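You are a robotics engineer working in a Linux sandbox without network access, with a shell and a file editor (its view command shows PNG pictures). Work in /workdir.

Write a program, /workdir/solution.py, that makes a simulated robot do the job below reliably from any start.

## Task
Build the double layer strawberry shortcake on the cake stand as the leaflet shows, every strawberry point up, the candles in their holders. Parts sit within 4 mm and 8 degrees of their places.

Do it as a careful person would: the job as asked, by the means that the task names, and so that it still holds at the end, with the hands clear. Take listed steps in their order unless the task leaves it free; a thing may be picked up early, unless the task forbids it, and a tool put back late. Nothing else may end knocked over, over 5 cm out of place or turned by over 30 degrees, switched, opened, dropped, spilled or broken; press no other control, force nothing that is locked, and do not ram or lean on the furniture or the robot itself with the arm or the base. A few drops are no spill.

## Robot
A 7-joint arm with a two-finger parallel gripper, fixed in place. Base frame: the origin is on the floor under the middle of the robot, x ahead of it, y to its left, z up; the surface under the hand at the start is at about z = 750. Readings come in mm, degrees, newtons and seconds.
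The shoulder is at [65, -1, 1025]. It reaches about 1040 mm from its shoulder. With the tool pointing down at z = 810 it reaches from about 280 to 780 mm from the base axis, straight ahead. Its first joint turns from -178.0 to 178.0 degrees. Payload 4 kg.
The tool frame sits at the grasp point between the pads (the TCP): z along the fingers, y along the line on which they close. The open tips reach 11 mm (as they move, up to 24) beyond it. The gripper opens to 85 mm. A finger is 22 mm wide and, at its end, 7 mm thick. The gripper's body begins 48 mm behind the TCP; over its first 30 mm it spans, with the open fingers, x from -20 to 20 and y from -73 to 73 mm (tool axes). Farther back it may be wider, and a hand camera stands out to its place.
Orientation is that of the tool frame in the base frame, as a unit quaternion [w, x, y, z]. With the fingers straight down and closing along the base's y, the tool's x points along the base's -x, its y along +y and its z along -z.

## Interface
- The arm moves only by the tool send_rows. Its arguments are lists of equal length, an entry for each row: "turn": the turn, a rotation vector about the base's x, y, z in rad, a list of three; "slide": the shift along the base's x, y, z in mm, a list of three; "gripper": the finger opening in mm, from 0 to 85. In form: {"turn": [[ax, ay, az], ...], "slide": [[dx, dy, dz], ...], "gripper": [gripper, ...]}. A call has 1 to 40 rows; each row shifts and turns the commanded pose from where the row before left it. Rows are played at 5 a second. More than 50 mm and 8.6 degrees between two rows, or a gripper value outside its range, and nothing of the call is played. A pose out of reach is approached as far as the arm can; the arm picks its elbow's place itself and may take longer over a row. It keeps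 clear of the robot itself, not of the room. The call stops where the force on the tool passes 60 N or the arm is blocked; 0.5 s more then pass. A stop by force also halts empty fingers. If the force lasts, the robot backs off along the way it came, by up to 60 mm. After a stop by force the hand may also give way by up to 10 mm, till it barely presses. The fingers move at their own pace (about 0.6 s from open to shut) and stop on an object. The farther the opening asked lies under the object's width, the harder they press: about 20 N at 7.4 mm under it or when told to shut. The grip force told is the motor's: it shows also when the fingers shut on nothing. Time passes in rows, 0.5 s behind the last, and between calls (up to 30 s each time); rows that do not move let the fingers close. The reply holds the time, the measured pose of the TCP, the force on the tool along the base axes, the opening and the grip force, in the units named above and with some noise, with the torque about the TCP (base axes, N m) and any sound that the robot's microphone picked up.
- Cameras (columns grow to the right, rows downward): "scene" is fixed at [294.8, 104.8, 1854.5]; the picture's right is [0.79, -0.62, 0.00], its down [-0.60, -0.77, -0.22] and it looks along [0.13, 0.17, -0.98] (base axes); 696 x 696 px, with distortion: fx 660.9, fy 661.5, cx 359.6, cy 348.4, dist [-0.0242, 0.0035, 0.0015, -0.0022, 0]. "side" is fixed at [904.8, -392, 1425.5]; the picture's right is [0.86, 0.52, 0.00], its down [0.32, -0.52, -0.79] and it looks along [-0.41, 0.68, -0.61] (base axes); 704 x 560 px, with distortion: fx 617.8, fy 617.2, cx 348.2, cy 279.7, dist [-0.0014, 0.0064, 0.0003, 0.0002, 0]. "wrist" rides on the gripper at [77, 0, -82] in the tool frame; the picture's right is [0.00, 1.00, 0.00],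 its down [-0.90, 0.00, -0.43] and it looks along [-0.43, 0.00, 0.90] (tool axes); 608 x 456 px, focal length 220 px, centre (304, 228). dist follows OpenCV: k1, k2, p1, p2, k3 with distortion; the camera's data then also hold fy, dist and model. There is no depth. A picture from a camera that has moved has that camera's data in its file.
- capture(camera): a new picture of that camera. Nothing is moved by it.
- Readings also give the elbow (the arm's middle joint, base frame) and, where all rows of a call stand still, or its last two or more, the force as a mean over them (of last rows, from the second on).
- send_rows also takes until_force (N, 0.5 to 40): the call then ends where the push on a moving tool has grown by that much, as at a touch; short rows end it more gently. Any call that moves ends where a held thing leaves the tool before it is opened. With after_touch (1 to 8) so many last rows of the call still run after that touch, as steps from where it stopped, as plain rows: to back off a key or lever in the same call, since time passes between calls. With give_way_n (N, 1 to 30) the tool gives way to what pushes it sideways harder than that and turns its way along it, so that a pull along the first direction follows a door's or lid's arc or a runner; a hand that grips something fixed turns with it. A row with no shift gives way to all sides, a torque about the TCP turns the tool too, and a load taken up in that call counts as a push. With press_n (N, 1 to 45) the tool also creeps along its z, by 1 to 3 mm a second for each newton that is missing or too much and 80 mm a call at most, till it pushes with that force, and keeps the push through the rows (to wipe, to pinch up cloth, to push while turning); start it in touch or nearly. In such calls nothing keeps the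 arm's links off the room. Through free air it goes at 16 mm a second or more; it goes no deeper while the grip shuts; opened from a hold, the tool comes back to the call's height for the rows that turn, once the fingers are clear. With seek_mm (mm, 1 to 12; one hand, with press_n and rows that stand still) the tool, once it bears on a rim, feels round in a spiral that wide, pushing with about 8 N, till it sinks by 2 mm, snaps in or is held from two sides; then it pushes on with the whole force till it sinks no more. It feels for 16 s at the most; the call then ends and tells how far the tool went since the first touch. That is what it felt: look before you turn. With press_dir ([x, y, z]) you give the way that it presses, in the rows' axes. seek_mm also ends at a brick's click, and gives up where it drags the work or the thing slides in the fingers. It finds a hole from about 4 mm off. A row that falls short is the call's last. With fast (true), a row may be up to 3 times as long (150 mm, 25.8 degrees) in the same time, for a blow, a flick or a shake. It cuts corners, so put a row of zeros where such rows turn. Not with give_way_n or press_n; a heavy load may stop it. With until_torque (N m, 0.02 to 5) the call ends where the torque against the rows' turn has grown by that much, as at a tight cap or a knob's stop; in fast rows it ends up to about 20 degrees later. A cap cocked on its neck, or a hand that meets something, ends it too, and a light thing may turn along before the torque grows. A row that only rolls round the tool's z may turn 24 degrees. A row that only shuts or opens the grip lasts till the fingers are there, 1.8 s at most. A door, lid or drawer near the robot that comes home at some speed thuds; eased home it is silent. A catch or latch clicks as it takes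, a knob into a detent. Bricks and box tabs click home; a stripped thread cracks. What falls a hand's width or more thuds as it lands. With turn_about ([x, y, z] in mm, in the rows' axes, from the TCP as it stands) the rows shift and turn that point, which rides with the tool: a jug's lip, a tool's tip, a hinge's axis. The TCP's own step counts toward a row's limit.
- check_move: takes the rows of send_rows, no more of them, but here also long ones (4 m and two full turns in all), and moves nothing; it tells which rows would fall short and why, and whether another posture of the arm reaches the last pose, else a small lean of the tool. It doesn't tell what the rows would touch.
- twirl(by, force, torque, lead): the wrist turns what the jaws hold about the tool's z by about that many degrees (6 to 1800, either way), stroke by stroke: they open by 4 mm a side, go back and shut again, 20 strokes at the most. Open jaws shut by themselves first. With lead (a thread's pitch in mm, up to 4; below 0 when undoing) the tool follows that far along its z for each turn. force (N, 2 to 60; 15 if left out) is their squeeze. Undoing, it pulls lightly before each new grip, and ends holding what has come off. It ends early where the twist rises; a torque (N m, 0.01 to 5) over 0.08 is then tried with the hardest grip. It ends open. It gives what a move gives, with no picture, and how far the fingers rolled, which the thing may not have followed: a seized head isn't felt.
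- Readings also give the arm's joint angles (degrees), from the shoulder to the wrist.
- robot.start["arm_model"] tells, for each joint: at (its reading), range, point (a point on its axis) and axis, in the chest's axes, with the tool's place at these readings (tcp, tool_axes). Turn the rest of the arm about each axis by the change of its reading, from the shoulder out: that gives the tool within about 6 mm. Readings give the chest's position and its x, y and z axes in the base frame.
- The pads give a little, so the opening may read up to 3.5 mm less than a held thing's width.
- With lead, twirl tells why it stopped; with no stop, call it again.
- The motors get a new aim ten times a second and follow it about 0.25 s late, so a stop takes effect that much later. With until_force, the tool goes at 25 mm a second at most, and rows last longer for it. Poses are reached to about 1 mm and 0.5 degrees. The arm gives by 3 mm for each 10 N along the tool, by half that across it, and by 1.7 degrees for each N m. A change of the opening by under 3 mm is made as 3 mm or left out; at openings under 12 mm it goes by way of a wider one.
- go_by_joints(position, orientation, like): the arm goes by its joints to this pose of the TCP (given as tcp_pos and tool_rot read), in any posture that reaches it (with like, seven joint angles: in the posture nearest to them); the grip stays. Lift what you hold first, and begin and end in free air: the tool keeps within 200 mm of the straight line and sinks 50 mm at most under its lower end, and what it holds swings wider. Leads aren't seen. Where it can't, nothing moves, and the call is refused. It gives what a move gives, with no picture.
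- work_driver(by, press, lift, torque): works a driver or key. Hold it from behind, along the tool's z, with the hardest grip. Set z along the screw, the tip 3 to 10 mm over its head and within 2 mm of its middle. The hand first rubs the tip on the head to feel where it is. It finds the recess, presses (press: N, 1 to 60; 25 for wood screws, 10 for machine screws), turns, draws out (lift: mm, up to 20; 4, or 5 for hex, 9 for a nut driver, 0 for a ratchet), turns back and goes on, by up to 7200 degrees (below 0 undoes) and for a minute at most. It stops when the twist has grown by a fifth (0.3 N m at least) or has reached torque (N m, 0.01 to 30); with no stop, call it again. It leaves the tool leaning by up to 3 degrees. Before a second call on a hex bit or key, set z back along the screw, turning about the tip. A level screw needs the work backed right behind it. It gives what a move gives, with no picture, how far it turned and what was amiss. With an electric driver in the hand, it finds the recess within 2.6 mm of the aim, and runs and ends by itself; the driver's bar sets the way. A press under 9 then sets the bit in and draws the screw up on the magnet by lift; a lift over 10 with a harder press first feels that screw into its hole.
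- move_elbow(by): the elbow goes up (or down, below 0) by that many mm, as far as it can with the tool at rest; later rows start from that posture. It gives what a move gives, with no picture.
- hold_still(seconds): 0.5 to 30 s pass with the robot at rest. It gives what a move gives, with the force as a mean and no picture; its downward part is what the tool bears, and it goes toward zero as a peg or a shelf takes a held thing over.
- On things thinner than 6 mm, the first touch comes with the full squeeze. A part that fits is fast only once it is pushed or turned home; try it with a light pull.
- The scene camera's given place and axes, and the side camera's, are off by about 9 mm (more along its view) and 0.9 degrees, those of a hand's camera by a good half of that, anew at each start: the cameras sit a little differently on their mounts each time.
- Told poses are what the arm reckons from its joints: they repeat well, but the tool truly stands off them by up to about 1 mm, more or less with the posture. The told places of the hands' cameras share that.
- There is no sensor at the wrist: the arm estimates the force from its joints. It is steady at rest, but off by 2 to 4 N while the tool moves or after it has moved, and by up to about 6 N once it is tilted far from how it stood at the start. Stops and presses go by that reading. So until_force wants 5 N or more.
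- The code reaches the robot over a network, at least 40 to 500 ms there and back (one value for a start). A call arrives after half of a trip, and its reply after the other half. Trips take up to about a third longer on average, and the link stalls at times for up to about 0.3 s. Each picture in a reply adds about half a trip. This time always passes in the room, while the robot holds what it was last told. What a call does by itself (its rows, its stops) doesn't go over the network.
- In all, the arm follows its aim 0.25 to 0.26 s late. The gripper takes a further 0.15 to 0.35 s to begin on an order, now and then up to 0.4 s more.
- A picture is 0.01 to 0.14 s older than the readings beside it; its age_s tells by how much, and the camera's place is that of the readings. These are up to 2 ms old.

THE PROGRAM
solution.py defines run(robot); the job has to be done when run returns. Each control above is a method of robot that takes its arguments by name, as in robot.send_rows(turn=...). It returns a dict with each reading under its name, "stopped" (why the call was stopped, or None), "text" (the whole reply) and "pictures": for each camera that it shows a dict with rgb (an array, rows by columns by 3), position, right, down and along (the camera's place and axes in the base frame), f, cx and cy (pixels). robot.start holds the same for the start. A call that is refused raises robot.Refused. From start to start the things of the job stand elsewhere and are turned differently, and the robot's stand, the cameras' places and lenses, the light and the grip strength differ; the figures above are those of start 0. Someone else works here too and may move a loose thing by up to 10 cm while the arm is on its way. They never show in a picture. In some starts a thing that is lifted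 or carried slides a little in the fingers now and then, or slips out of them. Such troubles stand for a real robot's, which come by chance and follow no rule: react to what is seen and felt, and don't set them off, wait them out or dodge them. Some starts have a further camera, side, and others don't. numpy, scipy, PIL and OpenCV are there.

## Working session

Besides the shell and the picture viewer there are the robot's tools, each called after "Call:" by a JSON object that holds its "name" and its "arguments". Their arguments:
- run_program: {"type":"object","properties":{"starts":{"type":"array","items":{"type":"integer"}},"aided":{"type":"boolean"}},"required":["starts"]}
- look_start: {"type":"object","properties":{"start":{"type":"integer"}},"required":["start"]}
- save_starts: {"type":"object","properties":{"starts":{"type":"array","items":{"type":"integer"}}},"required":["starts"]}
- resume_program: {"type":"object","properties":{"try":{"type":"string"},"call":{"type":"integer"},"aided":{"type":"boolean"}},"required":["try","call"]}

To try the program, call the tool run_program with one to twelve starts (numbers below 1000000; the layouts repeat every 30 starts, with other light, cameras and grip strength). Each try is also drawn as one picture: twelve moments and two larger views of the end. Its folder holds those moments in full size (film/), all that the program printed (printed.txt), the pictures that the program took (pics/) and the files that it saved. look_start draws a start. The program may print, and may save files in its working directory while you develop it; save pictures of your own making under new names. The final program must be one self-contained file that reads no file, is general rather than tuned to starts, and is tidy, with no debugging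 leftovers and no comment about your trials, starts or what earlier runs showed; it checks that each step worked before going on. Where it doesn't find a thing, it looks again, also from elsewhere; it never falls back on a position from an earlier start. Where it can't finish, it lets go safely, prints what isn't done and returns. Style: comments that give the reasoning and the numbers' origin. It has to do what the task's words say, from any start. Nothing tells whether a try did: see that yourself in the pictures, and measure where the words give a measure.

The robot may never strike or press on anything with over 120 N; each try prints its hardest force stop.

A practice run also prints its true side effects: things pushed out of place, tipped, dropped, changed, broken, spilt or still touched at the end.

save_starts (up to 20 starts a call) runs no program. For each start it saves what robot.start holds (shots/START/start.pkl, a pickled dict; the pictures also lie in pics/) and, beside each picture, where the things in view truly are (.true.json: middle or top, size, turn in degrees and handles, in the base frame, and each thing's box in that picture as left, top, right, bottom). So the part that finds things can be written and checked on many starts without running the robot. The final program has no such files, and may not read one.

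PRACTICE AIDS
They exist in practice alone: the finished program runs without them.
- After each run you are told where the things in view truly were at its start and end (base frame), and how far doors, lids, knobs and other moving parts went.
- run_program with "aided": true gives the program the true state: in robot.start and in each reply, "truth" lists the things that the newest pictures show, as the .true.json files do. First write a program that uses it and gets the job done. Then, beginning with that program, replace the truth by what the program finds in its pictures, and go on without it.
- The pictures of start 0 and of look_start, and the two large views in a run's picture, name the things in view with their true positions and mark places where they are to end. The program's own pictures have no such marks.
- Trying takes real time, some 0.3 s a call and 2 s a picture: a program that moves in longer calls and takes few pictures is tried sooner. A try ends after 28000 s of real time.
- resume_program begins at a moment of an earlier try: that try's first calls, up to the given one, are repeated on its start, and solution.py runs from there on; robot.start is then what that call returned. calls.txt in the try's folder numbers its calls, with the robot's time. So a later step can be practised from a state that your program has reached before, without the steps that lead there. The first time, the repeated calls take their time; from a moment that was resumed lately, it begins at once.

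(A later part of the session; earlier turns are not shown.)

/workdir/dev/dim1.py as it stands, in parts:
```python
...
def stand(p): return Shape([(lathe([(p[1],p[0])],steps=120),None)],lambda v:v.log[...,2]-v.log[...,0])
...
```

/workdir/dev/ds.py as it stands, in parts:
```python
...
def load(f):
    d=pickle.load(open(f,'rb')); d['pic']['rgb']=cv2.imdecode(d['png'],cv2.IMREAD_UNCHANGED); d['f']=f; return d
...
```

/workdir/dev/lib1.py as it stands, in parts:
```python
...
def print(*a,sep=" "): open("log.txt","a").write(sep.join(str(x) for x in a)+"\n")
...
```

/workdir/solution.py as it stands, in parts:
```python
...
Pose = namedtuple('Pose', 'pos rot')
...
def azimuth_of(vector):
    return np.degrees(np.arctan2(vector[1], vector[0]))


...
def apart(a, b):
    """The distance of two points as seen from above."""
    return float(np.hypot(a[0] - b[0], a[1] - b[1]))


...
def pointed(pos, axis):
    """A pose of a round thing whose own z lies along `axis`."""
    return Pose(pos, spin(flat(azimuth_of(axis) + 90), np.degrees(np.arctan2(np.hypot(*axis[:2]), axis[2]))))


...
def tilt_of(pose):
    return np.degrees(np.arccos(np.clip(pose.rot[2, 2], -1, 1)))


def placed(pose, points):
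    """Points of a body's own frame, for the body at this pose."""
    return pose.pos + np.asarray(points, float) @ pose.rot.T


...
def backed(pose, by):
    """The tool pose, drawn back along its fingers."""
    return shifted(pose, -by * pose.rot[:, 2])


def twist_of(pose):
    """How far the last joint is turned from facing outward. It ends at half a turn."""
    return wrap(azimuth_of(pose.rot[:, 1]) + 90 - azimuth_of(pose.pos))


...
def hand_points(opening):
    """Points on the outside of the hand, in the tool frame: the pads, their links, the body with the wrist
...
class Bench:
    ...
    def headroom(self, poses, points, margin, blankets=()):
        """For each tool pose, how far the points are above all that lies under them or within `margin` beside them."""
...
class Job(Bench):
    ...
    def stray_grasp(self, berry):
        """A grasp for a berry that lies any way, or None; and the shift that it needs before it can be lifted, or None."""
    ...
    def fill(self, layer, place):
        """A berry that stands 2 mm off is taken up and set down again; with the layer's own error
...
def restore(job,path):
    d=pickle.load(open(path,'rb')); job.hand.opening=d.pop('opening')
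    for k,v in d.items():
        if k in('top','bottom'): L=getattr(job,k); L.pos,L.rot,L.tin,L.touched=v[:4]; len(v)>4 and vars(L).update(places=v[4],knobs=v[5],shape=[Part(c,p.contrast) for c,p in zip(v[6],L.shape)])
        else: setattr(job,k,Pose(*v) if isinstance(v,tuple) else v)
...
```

```bash
cd /workdir && python - <<'EOF'
import pickle,glob,numpy as np
exec(open('solution.py').read())
last=None
for f in sorted(glob.glob('runs/081_start212/[0-9]*.pkl'))[36:68]:
    d=pickle.load(open(f,'rb')); T=d['truth']; s=d['state']
    w,x,y,z=s['tool_rot']; p=Pose(np.array(s['tcp_pos']),Rotation.from_quat([x,y,z,w]).as_matrix())
    cur=[(t['name'][:6],t['centre'],t['yaw']) for t in T if 'sponge' in t['name'] or 'stand' in t['name']]
    print(f[18:],p.pos,f'tw {twist_of(p):.0f} lean {180-tilt_of(p):.0f}',cur if cur!=last else ''); last=cur
j=Job(type('R',(),{'start':{}})); restore(j,sorted(glob.glob('runs/081_start212/state_*fill.pk'))[7]); j.loose['berry'].pop(0)
for pos,ax in (([658.2,235.3,780.3],[26.2,91.2,-31.5]),([635.,249.6,780.8],[23.1,89.8,-37.4])):
    b=pointed(np.array(pos),np.array(ax)); g,w=j.stray_grasp(b)
    print(g.pos,'az',azimuth_of(g.rot[:,1])+90,'lean',180-tilt_of(g),g.rot[:,2],w)
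    P=placed(g,hand_points(34)); k=np.argsort(np.linalg.norm(P[:,:2]-j.stand.pos[:2],axis=1))[:6]
    print([(round(apart(p,j.stand.pos)),round(p[2]-j.board)) for p in P[k]], j.headroom([g,backed(g,25),backed(g,50)],hand_points(34),1.5), j.headroom([g],hand_points(34),10))
EOF
ls runs/081_start212/film
```

```text
037_place_berry.pkl [533.3 303.9 900. ] tw -29 lean 0 [('cake s', [532.0, 380.0, 777.0], -44.0), ('bottom', [532.0, 380.0, 821.0], -44.0), ('top sp', [753.0, 198.0, 816.0], -34.0)]
038_pick_berry.pkl [515.6 127.9 853.2] tw 16 lean 0 
039_place_berry.pkl [585.2 326.2 901.1] tw 16 lean 0 
040_find_stray.pkl [585.2 326.2 901.1] tw 16 lean 0 
041_inspect.pkl [534.2 315.4 893. ] tw -10 lean 5 
042_inspect.pkl [656.7 242.6 878.7] tw 0 lean 5 
043_inspect.pkl [610.9 109.9 846.4] tw 10 lean 5 
044_inspect.pkl [536.5 170.7 847. ] tw 63 lean 5 
045_inspect.pkl [660.5 241.3 877.8] tw 60 lean 5 
046_inspect.pkl [753.8 132.7 878.4] tw 70 lean 5 
047_recover_berry.pkl [599.9 214.2 884.1] tw 0 lean 10 [('cake s', [532.0, 380.0, 777.0], -45.0), ('bottom', [526.0, 382.0, 822.0], -48.0), ('top sp', [753.0, 198.0, 816.0], -34.0)]
048_find_stray.pkl [599.9 214.2 884.1] tw 0 lean 10 
049_inspect.pkl [508.  330.  894.2] tw -11 lean 5 
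050_inspect.pkl [633.2 262.7 892.6] tw -0 lean 5 
051_inspect.pkl [592.6 126.7 846.2] tw 11 lean 5 
052_put_on_tin.pkl [337.6 581.7 835.8] tw -0 lean 80 
053_recover_berry.pkl [578.1 227.8 893.7] tw 0 lean 10 
054_find_stray.pkl [578.1 227.8 893.7] tw 0 lean 10 
055_find_stray.pkl [ 407.5  269.9 1013.2] tw -0 lean 14 
056_inspect.pkl [283.2 553.9 846.7] tw -10 lean 5 
057_inspect.pkl [425.1 559.6 846.9] tw 0 lean 5 
058_inspect.pkl [457.5 421.3 892.6] tw 10 lean 5 
059_put_on_tin.pkl [314.1 542.9 901.2] tw 0 lean 10 
060_find_stray.pkl [314.1 542.9 901.2] tw 0 lean 10 
061_inspect.pkl [198.5 564.1 874.3] tw -10 lean 5 
062_inspect.pkl [338.4 585.8 873.7] tw -0 lean 5 
063_inspect.pkl [389.1 453.8 875.5] tw 11 lean 5 
064_pick_berry.pkl [340.8 591.  881.3] tw 16 lean 0 
065_place_berry.pkl [585.7 325.7 900.6] tw 17 lean 0 
066_find_layer.pkl [481.  343.1 934.8] tw -0 lean 10 
067_place_berry.pkl [579.3 327.9 900.1] tw 16 lean 0 
068_find_stray.pkl [579.3 327.9 900.1] tw 16 lean 0 
[650.3 254.6 791.9] az -29.250419701600805 lean 20.0 [ 0.3 -0.2 -0.9] [-26.2  14.7   0. ]
[(48, 260), (50, 258), (55, 242), (55, 239), (56, 265), (61, 257)] [ 4.1 27.6 51.1] [-60.]
[638.2 262.2 792.6] az 135.57409728527125 lean 0.0 [ 0.  0. -1.] None
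[(62, 138), (62, 103), (62, 138), (62, 103), (65, 103), (65, 138)] [ 7.2 32.2 57.2] [-19.3]
00_0s.png
01_48s.png
02_107s.png
03_160s.png
04_227s.png
05_317s.png
06_487s.png
07_678s.png
08_842s.png
09_984s.png
10_1212s.png
11_1383s.png
```

```bash
cd /workdir; ls; cat mk.sh; wc src/*; cat src/p1_geometry.py src/p2_kit.py
```

```text
dev
mk.sh
old
pics
runs
shots
solution.py
src
src_old2
src_old3
src_old4
src_old5
src_old6
src_old7
src_old8
start0
view
#!/bin/bash
# ./mk.sh [dev [experiment]]
cd /workdir; cat src/p[0-9]_*.py > solution.py
if [ -n "$1" ]; then cat dev/wrap.py >> solution.py; fi
if [ -n "$2" ]; then cat dev/$2.py >> solution.py; fi
python -c "import ast;exec(open('solution.py').read())"
  148   575 10526 src/a1.py
   93   283  2570 src/p1_geometry.py
   98   780  5115 src/p2_kit.py
  283  1939 15191 src/p3_vision.py
  196  1172  8914 src/p4_hand.py
  304  2077 17520 src/p5_bench.py
  568  3790 31024 src/p6_job.py
 1690 10616 90860 total
import contextlib
import itertools
from collections import namedtuple

import cv2
import numpy as np
from scipy import ndimage
from scipy.optimize import least_squares
from scipy.spatial.transform import Rotation

# ---------------------------------------------------------------------------------------------
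# Geometry. Lengths are in mm, angles in degrees, forces in N, all in the base frame.
# ---------------------------------------------------------------------------------------------

UP = np.array([0., 0., 1.])
Pose = namedtuple('Pose', 'pos rot')


def flat(azimuth, length=1.):
    """The level vector of this direction and length."""
    return length * np.array([np.cos(np.radians(azimuth)), np.sin(np.radians(azimuth)), 0.])


def azimuth_of(vector):
    return np.degrees(np.arctan2(vector[1], vector[0]))


def wrap(angle, period=360.):
    return (angle + period / 2) % period - period / 2


def at(point, z):
    """The point, moved to the height z."""
    return np.array([point[0], point[1], z], float)


def apart(a, b):
    """The distance of two points as seen from above."""
    return float(np.hypot(a[0] - b[0], a[1] - b[1]))


def spin(axis, angle):
    return Rotation.from_rotvec(np.radians(angle) * np.asarray(axis, float)).as_matrix()


def standing(pos, yaw=0.):
    return Pose(np.array(pos, float), spin(UP, yaw))


def pointed(pos, axis):
    """A pose of a round thing whose own z lies along `axis`."""
    return Pose(pos, spin(flat(azimuth_of(axis) + 90), np.degrees(np.arctan2(np.hypot(*axis[:2]), axis[2]))))


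def yaw_of(pose):
    return azimuth_of(pose.rot[:, 0])


def tilt_of(pose):
    return np.degrees(np.arccos(np.clip(pose.rot[2, 2], -1, 1)))


def placed(pose, points):
    """Points of a body's own frame, for the body at this pose."""
    return pose.pos + np.asarray(points, float) @ pose.rot.T


def chain(outer, inner):
    return Pose(placed(outer, inner.pos), outer.rot @ inner.rot)


def inverse(pose):
    return Pose(-pose.pos @ pose.rot, pose.rot.T)


def turned(pose, rot, pivot):
    return Pose(pivot + rot @ (pose.pos - pivot), rot @ pose.rot)


def shifted(pose, by):
    return Pose(pose.pos + by, pose.rot)


def between(start, end, share):
    turn = Rotation.from_matrix(end.rot @ start.rot.T).as_rotvec(degrees=True)
    return Pose(start.pos + (end.pos - start.pos) * share, spin(turn, share) @ start.rot)


def varied(pose, change):
    """The pose, shifted by change[:3] and turned by change[3:] along and about its own axes."""
    return chain(pose, Pose(change[:3], spin(change[3:], 1.)))


# ---------------------------------------------------------------------------------------------
# The kit. Sizes were measured in calibrated hand-camera pictures and by touch. Where a thing
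# stands, and how high the board lies, is never assumed: that is looked up in every run.
# ---------------------------------------------------------------------------------------------

STAND_RADIUS = 122.7
RIM_HEIGHT = 28.7         # the stand's rim, above the board
DISH_HEIGHT = 24.2        # the floor of its dish, above the board
TIN_RADIUS = 62.          # each layer waits on an upturned tin that stands loose on the board
TIN_HEIGHT = 28.
LAYER_RADIUS = 97.5
LAYER_THICKNESS = 38.     # a layer's frame sits in the middle of its upper face
PEAK_HEIGHT = 32.6        # the cream peaks of the bottom layer, which carry the top layer
HOLDER_HEIGHT = 14.2
BERRY_WIDTH = 27.4
CANDLE_FOOT = 9.          # above the board, while the candle stands in its socket
SOCKET_DEPTH = 13.        # so much of it is hidden there, and again in its holder

PEAKS = [flat(22.5 + 45 * k, 80.) for k in range(8)]
GAPS = [flat(45 * k, 76.) for k in range(8)]          # the lower berries go between the peaks
RINGS = [flat(60 * k, 72.) for k in range(6)]         # the upper ones into rings of cream
HOLDERS = [flat(90 + 120 * k, 27.) for k in range(3)]

# A shape is a list of convex parts. `contrast` is the mix of red, green and blue that is higher
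# inside the part's outline than outside it, or None where the light decides which side is darker.
Part = namedtuple('Part', 'cloud contrast')


def lathe(profile, contrast, centre=np.zeros(3), steps=36):
    """A round part, from its (height, radius) pairs."""
    angles = np.linspace(0, 360, steps, endpoint=False)
    return Part(np.array([centre + flat(a, r) + z * UP for z, r in profile for a in angles]), contrast)


STAND = [lathe([(RIM_HEIGHT, STAND_RADIUS)], (-1, 0, 1), steps=120)]
PEAK_PARTS = [[lathe([(3.4, 15.5), (30.4, 10.2)], None, 1.007 * peak)] for peak in PEAKS]
MOUND = [lathe([(10., 37.3)], None, steps=60)]   # of cream, in the middle of the bottom layer
HOLDER_PARTS = ([lathe([(HOLDER_HEIGHT, 4.3)], (-1, -1, 0), holder) for holder in HOLDERS]
                + [lathe([(0, 7.7), (HOLDER_HEIGHT, 7.7)], (0, 1, -1.2), holder) for holder in HOLDERS])
RING_PARTS = [[lathe([(4.8, 14.4)], (-1, -1, -1), ring), lathe([(5.6, 20.6)], (1, 1, 1), ring)] for ring in RINGS]
BERRY = [lathe([(-1.2, 5.9), (.8, 8.5), (2.3, 10.6), (3.8, 12.1), (6, 13.2), (8.2, 13.6), (11, 13.7), (13.5, 13.3),
                (16, 12.5), (19.6, 11), (23.7, 8.8), (26.5, 6.8), (28.9, 4.6)], (.6, -1, 0))]
# A candle's frame sits at its foot. Besides the whole of it, there is what stands out of a socket
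# or holder, and what stands out of the fingers.
CANDLE = [lathe([(0, 2.), (3, 3.8), (65.5, 3.8), (68.5, 2.)], (1, -2, 1), steps=24)]
CANDLE_TOP = [lathe([(SOCKET_DEPTH, 3.85), (65.5, 3.8), (68.5, 2.)], (1, -2, 1), steps=24)]
CANDLE_END = [lathe([(0, 2.), (3, 3.8), (28, 3.8)], (1, -2, 1), steps=24)]


class Layer:
    """A sponge layer, and where it was last seen. It serves wherever a pose does."""

    pos = rot = None
    tin = None         # the middle of its tin's upper face
    touched = False    # until it is, it lies right over that tin
    strain = np.eye(3)

    @property
    def pose(self):
        return Pose(self.pos, self.rot)

    def note(self, pose):
        self.pos, self.rot = pose
        if not self.touched:
            self.tin = self.pos - LAYER_THICKNESS * UP

    def deform(self, strain):
        """From now on, all that is on the layer is taken to be moved by this matrix."""
        self.strain = strain
        self.shape = [Part(part.cloud @ strain, part.contrast) for part in type(self).shape]
        self.knobs = [knob @ strain for knob in type(self).knobs]

    def aim(self, pose):
        """Moves the berries' places toward those of an unsquashed layer at this pose, as far as the cream lets them."""
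        seats = np.array(type(self).places) @ self.strain
        ways = placed(chain(inverse(self), pose), type(self).places) - seats
        self.places = [seat + way * self.play / max(np.linalg.norm(way), self.play) for seat, way in zip(seats, ways)]


class BottomLayer(Layer):
    shape = sum(PEAK_PARTS, []) + MOUND
    marks = list(zip(PEAKS, PEAK_PARTS))   # these show how far it is squashed
    period = 45                            # it looks the same after a turn by so much
    places, play = GAPS, 3.                # of its berries, and how far the cream lets them be off these
    # What it is nudged by: the knobs, their width, and how high above the layer the tips meet them.
    knobs, knob_width, knob_height = PEAKS, 26.5, 8.
    friction_radius = 82.                  # from how far pushes of known length turn it


class TopLayer(Layer):
    shape = HOLDER_PARTS + sum(RING_PARTS, [])
    marks = list(zip(RINGS, RING_PARTS))
    period = 120
    places, play = [ring + UP for ring in RINGS], .5   # a berry sits 1 mm high in its ring
    knobs, knob_width, knob_height = HOLDERS, 15.4, 6.
    friction_radius = 59.
```

```bash
cd /workdir; cat src/p4_hand.py src/p5_bench.py
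```

```text
# ---------------------------------------------------------------------------------------------
# The arm
# ---------------------------------------------------------------------------------------------

SHOULDER = np.array([60., 0., 1025.])
CAMERA = np.array([77., 0., -82.])   # the hand camera, in the tool frame
TIP = 23.5                           # nearly shut fingers reach so far beyond the TCP


class Trouble(Exception):
    """A step did not work."""


class Dropped(Trouble):
    """What was held has left the fingers."""


def pointing(azimuth, lean=0.):
    """Tool axes with the fingers down and the camera toward `azimuth`; `lean` swings the tips that way."""
    return spin(flat(azimuth - 90), lean) @ np.column_stack([flat(azimuth), flat(azimuth - 90), -UP])


def facing(azimuth, point, period=180.):
    """Of the azimuths that are a period apart, the one that points most nearly away from the robot."""
    return azimuth_of(point) + wrap(azimuth - azimuth_of(point), period)


def camera_at(point, azimuth, lean):
    """The tool pose that puts the hand camera at this point."""
    rot = pointing(azimuth, lean)
    return Pose(point - rot @ CAMERA, rot)


def backed(pose, by):
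    """The tool pose, drawn back along its fingers."""
    return shifted(pose, -by * pose.rot[:, 2])


def twist_of(pose):
    """How far the last joint is turned from facing outward. It ends at half a turn."""
    return wrap(azimuth_of(pose.rot[:, 1]) + 90 - azimuth_of(pose.pos))


def reachable(pose):
    """The tool pose, drawn toward the robot as far as need be. By the arm's model the wrist is
    310 mm behind the TCP, and gets 735 mm from the shoulder."""
    arm = backed(pose, 310).pos - SHOULDER
    beyond = np.hypot(*arm[:2]) - np.sqrt(max(733 ** 2 - arm[2] ** 2, 0))
    return shifted(pose, flat(azimuth_of(arm), -max(beyond, 0)))


def in_reach(pose):
    return abs(twist_of(pose)) < 150 and apart(reachable(pose).pos, pose.pos) == 0


def hand_points(opening):
    """Points on the outside of the hand, in the tool frame: the pads, their links, the body with the wrist
    behind it, and the camera. The sizes are the task's, and from pictures of the hand by the side camera."""
    half = opening / 2
    pads = [(x, side * y, z) for x in (-11, -4, 4, 11) for y in (half, half + 7) for z in (TIP, 12, 0, -12) for side in (1, -1)]
    # A finger's outer link runs up to a knuckle that stays over 60 mm out, however far the fingers shut.
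    links = [(half + 18, -16), (half + 15, -48), (half, -48), *np.linspace((half + 31, -29), (63 + half / 4, -60 - half / 2), 5)]
    knuckles = [(x, side * y, z) for x in (-19, -6, 6, 19) for y, z in links for side in (1, -1)]
    body = [flat(a, 46) - depth * UP for a in range(0, 360, 20) for depth in range(78, 260, 20)]
    camera = [CAMERA + (x, y, z) for x in (-20, 0, 20) for y in (-30, -15, 0, 15, 30) for z in (-25, 10)]
    return np.vstack([pads, knuckles, body, camera])


def ease(row, first, last):
    """The share of a move that is done at this row, if it starts and ends gently at the other two."""
    return (1 - np.cos(np.pi * np.clip((row - first) / (last - first), 0, 1))) / 2


def line(start, end, speed=170.):
    """A pose for each row of a straight move; at most 34 mm and 7.6 degrees a row, under the robot's limits."""
    turn = np.degrees(Rotation.from_matrix(end.rot @ start.rot.T).magnitude())
    rows = int(5 * max(np.linalg.norm(end.pos - start.pos) / speed, turn / 38) * np.pi / 2) + 1
    return [between(start, end, ease(row + 1, 0, rows)) for row in range(rows)]


class Hand:
    def __init__(self, robot):
        self.robot = robot
        self.readings = robot.start
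        self.opening = 85.             # the order that goes with every row
        self.load = np.zeros((0, 3))   # while a thing is held: points on its outside, in the tool frame,
        self.confirm = None            # and a function that tells whether it still is

    @property
    def pose(self):
        w, x, y, z = self.readings['tool_rot']
        return Pose(np.array(self.readings['tcp_pos'], float), Rotation.from_quat([x, y, z, w]).as_matrix())

    @property
    def width(self):
        return self.readings['width']

    @property
    def squeeze(self):
        return self.readings['grip_force']

    def holds(self):
        """Empty fingers read up to 0.2 N, or the motor's full force once they are shut."""
        return self.squeeze > .25 and self.width > 3

    def wait(self, seconds):
        self.readings = self.robot.hold_still(seconds=seconds)

    def mean_squeeze(self, count):
        """The grip force scatters by 0.3 N, so it is read several times, half a second apart."""
        forces = [self.squeeze]
        while len(forces) < count:
            self.wait(.5)
            forces.append(self.squeeze)
        return np.mean(forces)

    def grip(self, opening, rows=2):
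        self.opening = float(opening)
        still = [[0., 0., 0.]] * rows
        self.readings = self.robot.send_rows(turn=still, slide=still, gripper=[self.opening] * rows)

    def carry(self, load=(), confirm=None):
        self.load, self.confirm = np.reshape(load, (-1, 3)), confirm or self.holds

    def forget(self):
        self.load, self.confirm = np.zeros((0, 3)), None

    def release(self, opening):
        self.forget()
        self.grip(opening, 3)

    def follow(self, poses, **options):
        """Plays the poses as rows. Returns False where a touch that was asked for ended them."""
        # The last row is repeated, as the arm follows a quarter of a second late.
        poses = [reachable(pose) for pose in poses + poses[-1:] * 2]
        end = poses[-1]
        while poses:
            steps = list(zip([self.pose] + poses, poses[:40]))
            self.readings = self.robot.send_rows(
                turn=[Rotation.from_matrix(b.rot @ a.rot.T).as_rotvec().tolist() for a, b in steps],
                slide=[(b.pos - a.pos).tolist() for a, b in steps], gripper=[self.opening] * len(steps), **options)
            done, stopped = len(steps), self.readings['stopped']
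            if stopped and 'left the tool' in stopped:
                # A soft thing that settles in the grip sets this stop off too: then go on from the nearest row.
                self.wait(.5)
                done = 1 + np.argmin([np.linalg.norm(b.pos - self.pose.pos) + 100 * np.linalg.norm(b.rot - self.pose.rot)
                                      for _, b in steps])
            elif stopped and 'until_force' in options:
                return False
            elif stopped:
                raise Trouble(f'the arm was stopped ({stopped})')
            if self.confirm and (stopped or not self.holds()) and not self.confirm():
                self.forget()
                raise Dropped('what was held slipped out of the fingers')
            poses = poses[done:]
            if poses and (stopped or np.linalg.norm(poses[0].pos - self.pose.pos) > 48):
                poses[:1] = line(self.pose, poses[0])   # the arm first catches up with its rows
        if np.linalg.norm(self.pose.pos - end.pos) > 10:
            raise Trouble('a place is out of reach')
        return True

    def move(self, pose, speed=170., **options):
        return self.follow(line(self.pose, pose, speed), **options)

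    def rise(self, by, speed=100.):
        self.move(shifted(self.pose, by * UP), speed)

    def settle(self, pose):
        """A move ends up to 1 mm off, but the reading is good to 0.1 mm, so the rest can be made up."""
        for _ in range(3):
            if np.linalg.norm(self.pose.pos - pose.pos) < .3:
                break
            self.move(pose, 30.)

    def way_to(self, pose):
        """The rows of a straight move. A long turn goes by way of facing outward, as the last joint must.
        Before or after a deep lean the turn is made with the fingers down, or the wrist would flip over."""
        start = self.pose
        twists = np.linspace(twist_of(start), twist_of(pose), 3)
        if abs(tilt_of(pose) - tilt_of(start)) < 50:
            twists = twists[1:2] if np.ptp(twists) > 140 else []
        middle = (start.pos + pose.pos) / 2
        stops = [start] + [Pose(middle, pointing(azimuth_of(middle) + twist)) for twist in twists] + [pose]
        return [row for a, b in zip(stops, stops[1:]) for row in line(a, b)]

    def flipped(self):
        """A wrist that has flipped over leaves the last joint too little travel."""
        return abs(self.readings['joint angles'][4]) > 90

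    def swing(self, pose):
        """Goes by the joints, into the elbow-up posture from which the whole board is in reach."""
        x, y, z, w = Rotation.from_matrix(pose.rot).as_quat()
        self.readings = self.robot.go_by_joints(position=pose.pos.tolist(), orientation=[w, x, y, z],
                                                like=[float(azimuth_of(pose.pos)), 20, 0, 90, 0, 70, 0])


# ---------------------------------------------------------------------------------------------
# Where things are, and how the hand gets about between them
# ---------------------------------------------------------------------------------------------

TABLE = 750.     # as the task gives it, roughly; only the first looks rest on it
LEAFLET = 165.   # its foot stands so far behind the middle of the stand, and it leans back by 30 degrees


class Bench:
    def __init__(self, robot):
        self.robot = robot
        self.hand = Hand(robot)
        self.mount = np.zeros(6)
        self.board = TABLE + 10
        self.stand = None        # its pose, as last seen
        self.bottom = BottomLayer()
        self.top = TopLayer()
        self.heading = 0.        # the direction of the row in which the kit is laid out
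        self.behind = np.zeros(3)   # across that row, toward the leaflet
        self.headway = 110.      # whatever is not known yet stays under this height above the board
        self.loose = {'berry': [], 'candle': []}     # feet of those that stand ready to be taken
        self.fixed = {'berry': [], 'candle': []}     # feet of those that stand in view on the cake
        self.dismissed = []      # spots that held nothing when looked at closely
        self.give = .25          # mm by which the fingers stay behind their order, for each N that they press

    # ----- getting about -----

    def floors(self):
        """What things can rest on, as upright cylinders: the middle of the top, and the radius."""
        floors = [(at(self.stand.pos, self.board + DISH_HEIGHT), STAND_RADIUS)]
        for layer in (self.bottom, self.top):
            floors += [(layer.tin, TIN_RADIUS), (layer.pos, LAYER_RADIUS)]
        return floors

    def posts(self):
        """All that the hand could run into, in the same form."""
        posts = self.floors() + [(at(self.stand.pos, self.board + RIM_HEIGHT), STAND_RADIUS), (self.bottom.pos + 25 * UP, 38.)]
        posts += [(placed(self.bottom, peak + height * UP), radius) for peak in PEAKS for height, radius in ((12, 15.5), (PEAK_HEIGHT, 13))]
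        posts += [(placed(self.top, ring + 5.6 * UP), 20.6) for ring in RINGS]
        posts += [(placed(self.top, holder + HOLDER_HEIGHT * UP), 7.7) for holder in HOLDERS]
        posts += [(foot + 30 * UP, BERRY_WIDTH / 2) for foot in self.loose['berry'] + self.fixed['berry']]
        posts += [(foot + 77 * UP, 5.) for foot in self.loose['candle'] + self.fixed['candle']]
        if self.behind.any():   # the leaflet, as a flight of steps that are nearly straight
            posts += [(self.stand.pos + (LEAFLET + .57 * height + 3000) * self.behind + (height + 30) * UP, 3000.)
                      for height in range(0, 270, 30)]
        return posts

    def headroom(self, poses, points, margin, blankets=()):
        """For each tool pose, how far the points are above all that lies under them or within `margin` beside them."""
        tops, radii = map(np.array, zip(*self.posts(), *blankets))
        rooms = []
        for pose in poses:
            world = placed(pose, points)
            under = np.linalg.norm(world[:, None, :2] - tops[:, :2], axis=2) < radii + margin
            rooms.append(np.min(world[:, 2] - np.where(under, tops[:, 2], self.board).max(axis=1)))
        return np.array(rooms)

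    def withdraw(self):
        """Takes the empty hand up over everything, the leaflet included, and into its usual posture."""
        hand = self.hand
        with contextlib.suppress(Trouble):
            hand.move(Pose(at(hand.pose.pos, max(hand.pose.pos[2], self.board + 330)), hand.pose.rot))
        if hand.flipped() and hand.pose.pos[2] > self.board + 250:
            hand.swing(reachable(Pose(hand.pose.pos, pointing(azimuth_of(hand.pose.pos)))))

    def travel(self, pose, opening=None):
        """Goes to the pose, or to as far above it as is clear by 12 mm, with the fingers at this opening.
        The way stays low, so that a thing that slips out does not fall far."""
        hand = self.hand
        if hand.flipped() and not hand.confirm:
            self.withdraw()
        opening = hand.opening if opening is None else opening
        way = [hand.pose] + hand.way_to(pose)
        blankets = [(self.stand.pos + self.headway * UP, 2000.), (self.bottom.pos + PEAK_HEIGHT * UP, LAYER_RADIUS),
                    (self.top.pos + HOLDER_HEIGHT * UP, LAYER_RADIUS)]
        points = np.vstack([hand_points(opening), hand_points(hand.opening), hand.load])
        for _ in range(2):   # once more, as a row that is raised may have to come nearer, over something else
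            spots = np.array([row.pos for row in way])
            clear = spots[:, 2] - self.headroom(way, points, 15., blankets) + 12
            # It climbs at 45 degrees and is up 25 mm early, since the arm cuts corners.
            gone = np.append(0, np.cumsum(np.linalg.norm(np.diff(spots[:, :2], axis=0), axis=1)))
            heights = np.max(clear - np.maximum(abs(gone[:, None] - gone) - 25, 0), axis=1)
            way = [reachable(Pose(at(row.pos, max(row.pos[2], height)), row.rot)) for row, height in zip(way, heights)]
        if way[0].pos[2] > hand.pose.pos[2] + 3:
            way[:1] = line(hand.pose, way[0], 120.)
        hand.opening = opening
        hand.follow(way)

    # ----- looking -----

    def look(self):
        return View(self.robot.capture(camera='wrist')['pictures']['wrist'], self.mount)

    def look_down(self, point, height=205., lean=10.):
        """From 205 mm up a layer fills the part of the picture that the open fingers leave free."""
        self.travel(camera_at(point + height * UP, azimuth_of(point), lean), None if self.hand.confirm else 85.)
        return self.look()

    def lookouts(self):
        """Views from high above that together cover the board and all sides of the cake."""
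        for along, behind in ((0, -110), (-250, -70), (250, -70), (-170, 100), (170, 100), (0, -220)):
            yield self.look_down(self.stand.pos + flat(self.heading, along) + behind * self.behind, 350., 14.)

    def stand_guesses(self):
        """Rough places of the stand: by the fixed cameras, and where the arm hides it, by the hand's."""
        for picture in self.robot.start['pictures'].values():
            yield from find_rims(View(picture), self.board, np.zeros(3), 900)
        for turn in (0, 45, -45, 90, -90):
            azimuth = azimuth_of(self.robot.start['tcp_pos']) + turn
            self.hand.swing(camera_at(flat(azimuth, 560) + (TABLE + 450) * UP, azimuth, 15))
            yield from find_rims(self.look(), self.board, np.zeros(3), 900)

    def overview(self):
        """Finds the stand and the two layers, roughly, from high above. Returns the picture."""
        for guess in self.stand_guesses():
            # From a little nearer than the stand, the berries in front of it are clear of the fingers.
            azimuth = azimuth_of(guess)
            self.hand.swing(camera_at(at(guess - flat(azimuth, 70), TABLE + 440), azimuth, 15))
            self.hand.wait(.5)
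            view = self.look()
            for stand in find_rims(view, self.board, guess):
                discs = find_discs(view, (0, 0, 1), self.board + TIN_HEIGHT + LAYER_THICKNESS, LAYER_RADIUS, guess, 450)
                layers = [centre for _, centre in discs if apart(centre, stand) > 200][:2]
                if len(layers) == 2:
                    # Only the top layer has yellow holders near its middle.
                    around = np.array([[7 * UP + flat(a, r) for a in range(0, 360, 5)] for r in range(15, 45, 3)])
                    layers.sort(key=lambda centre: sample(pinkness(view), view.project(centre + around)).min())
                    self.stand = standing(stand)
                    self.top.note(standing(layers[0]))
                    self.bottom.note(standing(layers[1]))
                    return view
        raise Trouble('the stand and the two layers were not found')

    def feel_height(self):
        """Pictures tell heights only to 2 mm, too little for a pinch that ends 2 mm above the sponge.
        So the shut fingers touch the empty dish. Returns a picture of the stand."""
        hand = self.hand
        for _ in range(3):
            dish = Pose(self.stand.pos + (DISH_HEIGHT + TIP) * UP, pointing(azimuth_of(self.stand.pos)))
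            self.travel(shifted(dish, 120 * UP), 0.)
            hand.move(shifted(dish, 25 * UP))
            touched = not hand.move(shifted(dish, -30 * UP), 8., until_force=6)
            board = hand.pose.pos[2] - TIP - DISH_HEIGHT
            hand.rise(110)
            # Had the stand been moved meanwhile, the touch may have been on its rim.
            view = self.look_down(self.stand.pos, 330.)
            for stand in find_rims(view, self.board, self.stand.pos):
                self.stand = standing(stand)
                if touched and apart(stand, dish.pos) < 70:
                    self.board, self.stand = board, standing(at(stand, board))
                    return view
        raise Trouble('the dish of the stand was not felt')

    def calibrate_camera(self, views):
        """The told camera pose is off by several mm, more than a ring or a holder forgives. The
        berries beside each layer serve as targets; pictures of them are added to the given ones."""
        overview = views[0]
        spots = [overview.on_level(patch.mean(axis=0), self.board + 13) for patch in blobs(red_mask(overview), 50)]
        # Those printed on the leaflet seem to lie far behind the stand.
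        spots = [spot for spot in spots
                 if apart(spot, self.stand.pos) < 500 and apart(spot, np.zeros(2)) < apart(self.stand.pos, np.zeros(2)) + 100]
        if not spots:
            raise Trouble('no berries were found')
        for layer, poses in ((self.bottom, ((0, 28), (-80, -12), (80, 20))), (self.top, ((80, -12), (0, 0), (-80, 20)))) * 2:
            group = np.mean(sorted(spots, key=lambda spot: apart(spot, layer.pos))[:7], axis=0)
            for twist, lean in poses:
                azimuth = azimuth_of(group) + twist
                self.travel(camera_at(group - 235 * pointing(azimuth, lean - 14)[:, 2], azimuth, lean), 85.)
                views.append(self.look())
            found = layer is self.top and calibrate(views, self.stand)
            if found:
                self.mount, self.loose['berry'] = found
                for view in views:
                    view.camera = varied(view.told, self.mount)
                return
        raise Trouble('the hand camera could not be calibrated')

    def find_stand(self):
        for height in (270., 270., 360.):
            view = self.look_down(at(self.stand.pos, self.board), height)
            for stand in find_rims(view, self.board, self.stand.pos, hidden=.45):   # a layer may lie across the rim
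                moved = apart(stand, self.stand.pos)
                self.stand, share = fit([view], STAND, standing(stand), (0, 1), (10, 4, 2))
                if share > .4 and moved < 30:
                    return
        raise Trouble('the stand was not found')

    def find_layer(self, layer, *levels):
        """Notes the pose of a layer that lies level at one of these heights, and returns the picture.
        Where it is not just where it was, looks round for it."""
        # The best of thousands of wrong poses leads by 3 to 7, a bare layer by 10 to 25. In between, it looks again.
        for height, span, sure in ((205., 21, 9), (205., 39, 9), (300., 39, 9), (205., 39, 8), (205., 21, 6.7)):
            # At the edge of its reach the arm has to lean outward.
            view = self.look_down(at(layer.pos, levels[0]), height, 18. if apart(layer.pos, np.zeros(2)) > 720 else 10.)
            pose, lead = max((fit_layer(view, layer, z, span) for z in levels), key=lambda fitted: fitted[1])
            if lead > 6.7:
                layer.note(pose)
                if lead > sure:
                    return view
            else:
                for _, centre in find_discs(view, (0, 0, 1), levels[0], LAYER_RADIUS, layer.pos, 130)[:1]:
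                    layer.note(Pose(centre, layer.rot))
        raise Trouble('a sponge layer was not found lying level')

    def approach(self, layer, pose, opening=None):
        """Brings the tool to a pose just over a layer, and returns a picture from there. If that does
        not show the layer where it was, it is looked up anew, and the hand follows it."""
        self.travel(pose, opening)
        view, before = self.look(), layer.pos
        if apart(fit_layer(view, layer, before[2])[0].pos, before) < 4:
            return view
        self.find_layer(layer, before[2])
        by = layer.pos - before
        if apart(before, self.stand.pos) < 25:   # it went with the stand, and so did all else on it
            self.stand = shifted(self.stand, by)
            self.fixed = {name: [foot + by for foot in feet] for name, feet in self.fixed.items()}
            if layer is self.top:
                self.bottom.note(shifted(self.bottom, by))
        self.travel(shifted(pose, by), opening)
        return self.look()

    def survey(self):
        views = [self.overview(), self.feel_height()]
        self.calibrate_camera(views)
        on_tin = self.board + TIN_HEIGHT + LAYER_THICKNESS
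        self.find_layer(self.top, on_tin)
        self.find_stand()
        self.find_layer(self.bottom, on_tin)
        self.heading = azimuth_of(self.top.pos - self.bottom.pos)
        self.behind = flat(facing(self.heading + 90, self.stand.pos))
        self.find_candles(views)
        if len(self.loose['candle']) < len(HOLDERS):
            self.find_candles(self.lookouts())
        if len(self.loose['candle']) >= len(HOLDERS):
            self.headway = 30.   # now only a berry can turn up where none was
        # The berries beside the bottom layer go first: that frees the way to its tin.
        self.loose['berry'].sort(key=lambda spot: -apart(spot, self.top.pos))

    # ----- things that are not where they should be -----

    def unknown(self, view, kind):
        """The patches of this kind's colour that no known thing accounts for."""
        known = covered(view, kind.shape, map(standing, self.loose[kind.name] + self.fixed[kind.name]))
        return blobs(kind.mask(view) & ~ndimage.binary_dilation(known, iterations=3), 25)

    def on_bench(self, spot):
        return apart(spot, self.stand.pos) < 550 and (spot - self.stand.pos) @ self.behind < LEAFLET

    def find_candles(self, views):
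        """Notes the candles that stand in their sockets."""
        foot = self.board + CANDLE_FOOT
        for view in views:
            for patch in self.unknown(view, CANDLES):
                # The middle of what shows of such a candle is 41 mm above its foot.
                candle, share = fit([view], CANDLE_TOP, standing(at(view.on_level(patch.mean(axis=0), foot + 41), foot)), (0, 1), (4, 2))
                if share > .7 and self.on_bench(candle.pos) and all(apart(candle.pos, other) > 20 for other in self.loose['candle']):
                    self.loose['candle'].append(candle.pos)
            if len(self.loose['candle']) >= len(HOLDERS):
                return

    def sightings(self, view, kind):
        """Where the unknown things of this kind lie that the picture shows."""
        spots = []
        for patch in self.unknown(view, kind):
            pixel = patch.mean(axis=0)
            hits = [view.on_level(pixel, top[2] + kind.radius) for top, _ in self.floors()]
            hits = [hit for hit, (top, radius) in zip(hits, self.floors()) if apart(hit, top) < radius]
            spot = max(hits + [view.on_level(pixel, self.board + kind.radius)], key=lambda hit: hit[2])
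            x, y, depth = (spot - view.camera.pos) @ view.camera.rot
            area = len(patch) * (depth / view.focal[0]) ** 2 * depth / np.linalg.norm([x, y, depth])
            if area > kind.area and self.on_bench(spot) and sum(apart(spot, other) < 25 for other in self.dismissed) < 2:
                spots.append(spot)
        return spots

    def inspect(self, kind, spot):
        """The pose of a thing that may lie any way, from views on three sides of it, or None."""
        for turn in (0, 60):
            azimuth = azimuth_of(spot) + turn
            views, patches = [], []
            for ahead, aside in ((-25, 110), (65, 0), (-25, -110)):
                self.travel(camera_at(spot + flat(azimuth, ahead) + flat(azimuth + 90, aside) + 160 * UP, azimuth, 5), 60.)
                view = self.look()
                misses = [(apart(view.on_level(patch.mean(axis=0), spot[2]), spot), patch) for patch in self.unknown(view, kind)]
                near = [patch for miss, patch in misses if miss < 60]
                if near:
                    views.append(view)
                    patches.append(max(near, key=len))
            if len(views) > 1:
                pose, share = kind.fit(views, patches)
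                if share > .5:
                    return pose
        self.dismissed.append(spot)
        return None

    def find_stray(self, kind):
        """Looks for a thing that fell or was moved: from here first, then from all round. Returns its pose, or None."""
        for view in itertools.chain([self.look()], self.lookouts()):
            for spot in self.sightings(view, kind):
                pose = self.inspect(kind, spot)
                if pose is not None:
                    return pose
        return None
```

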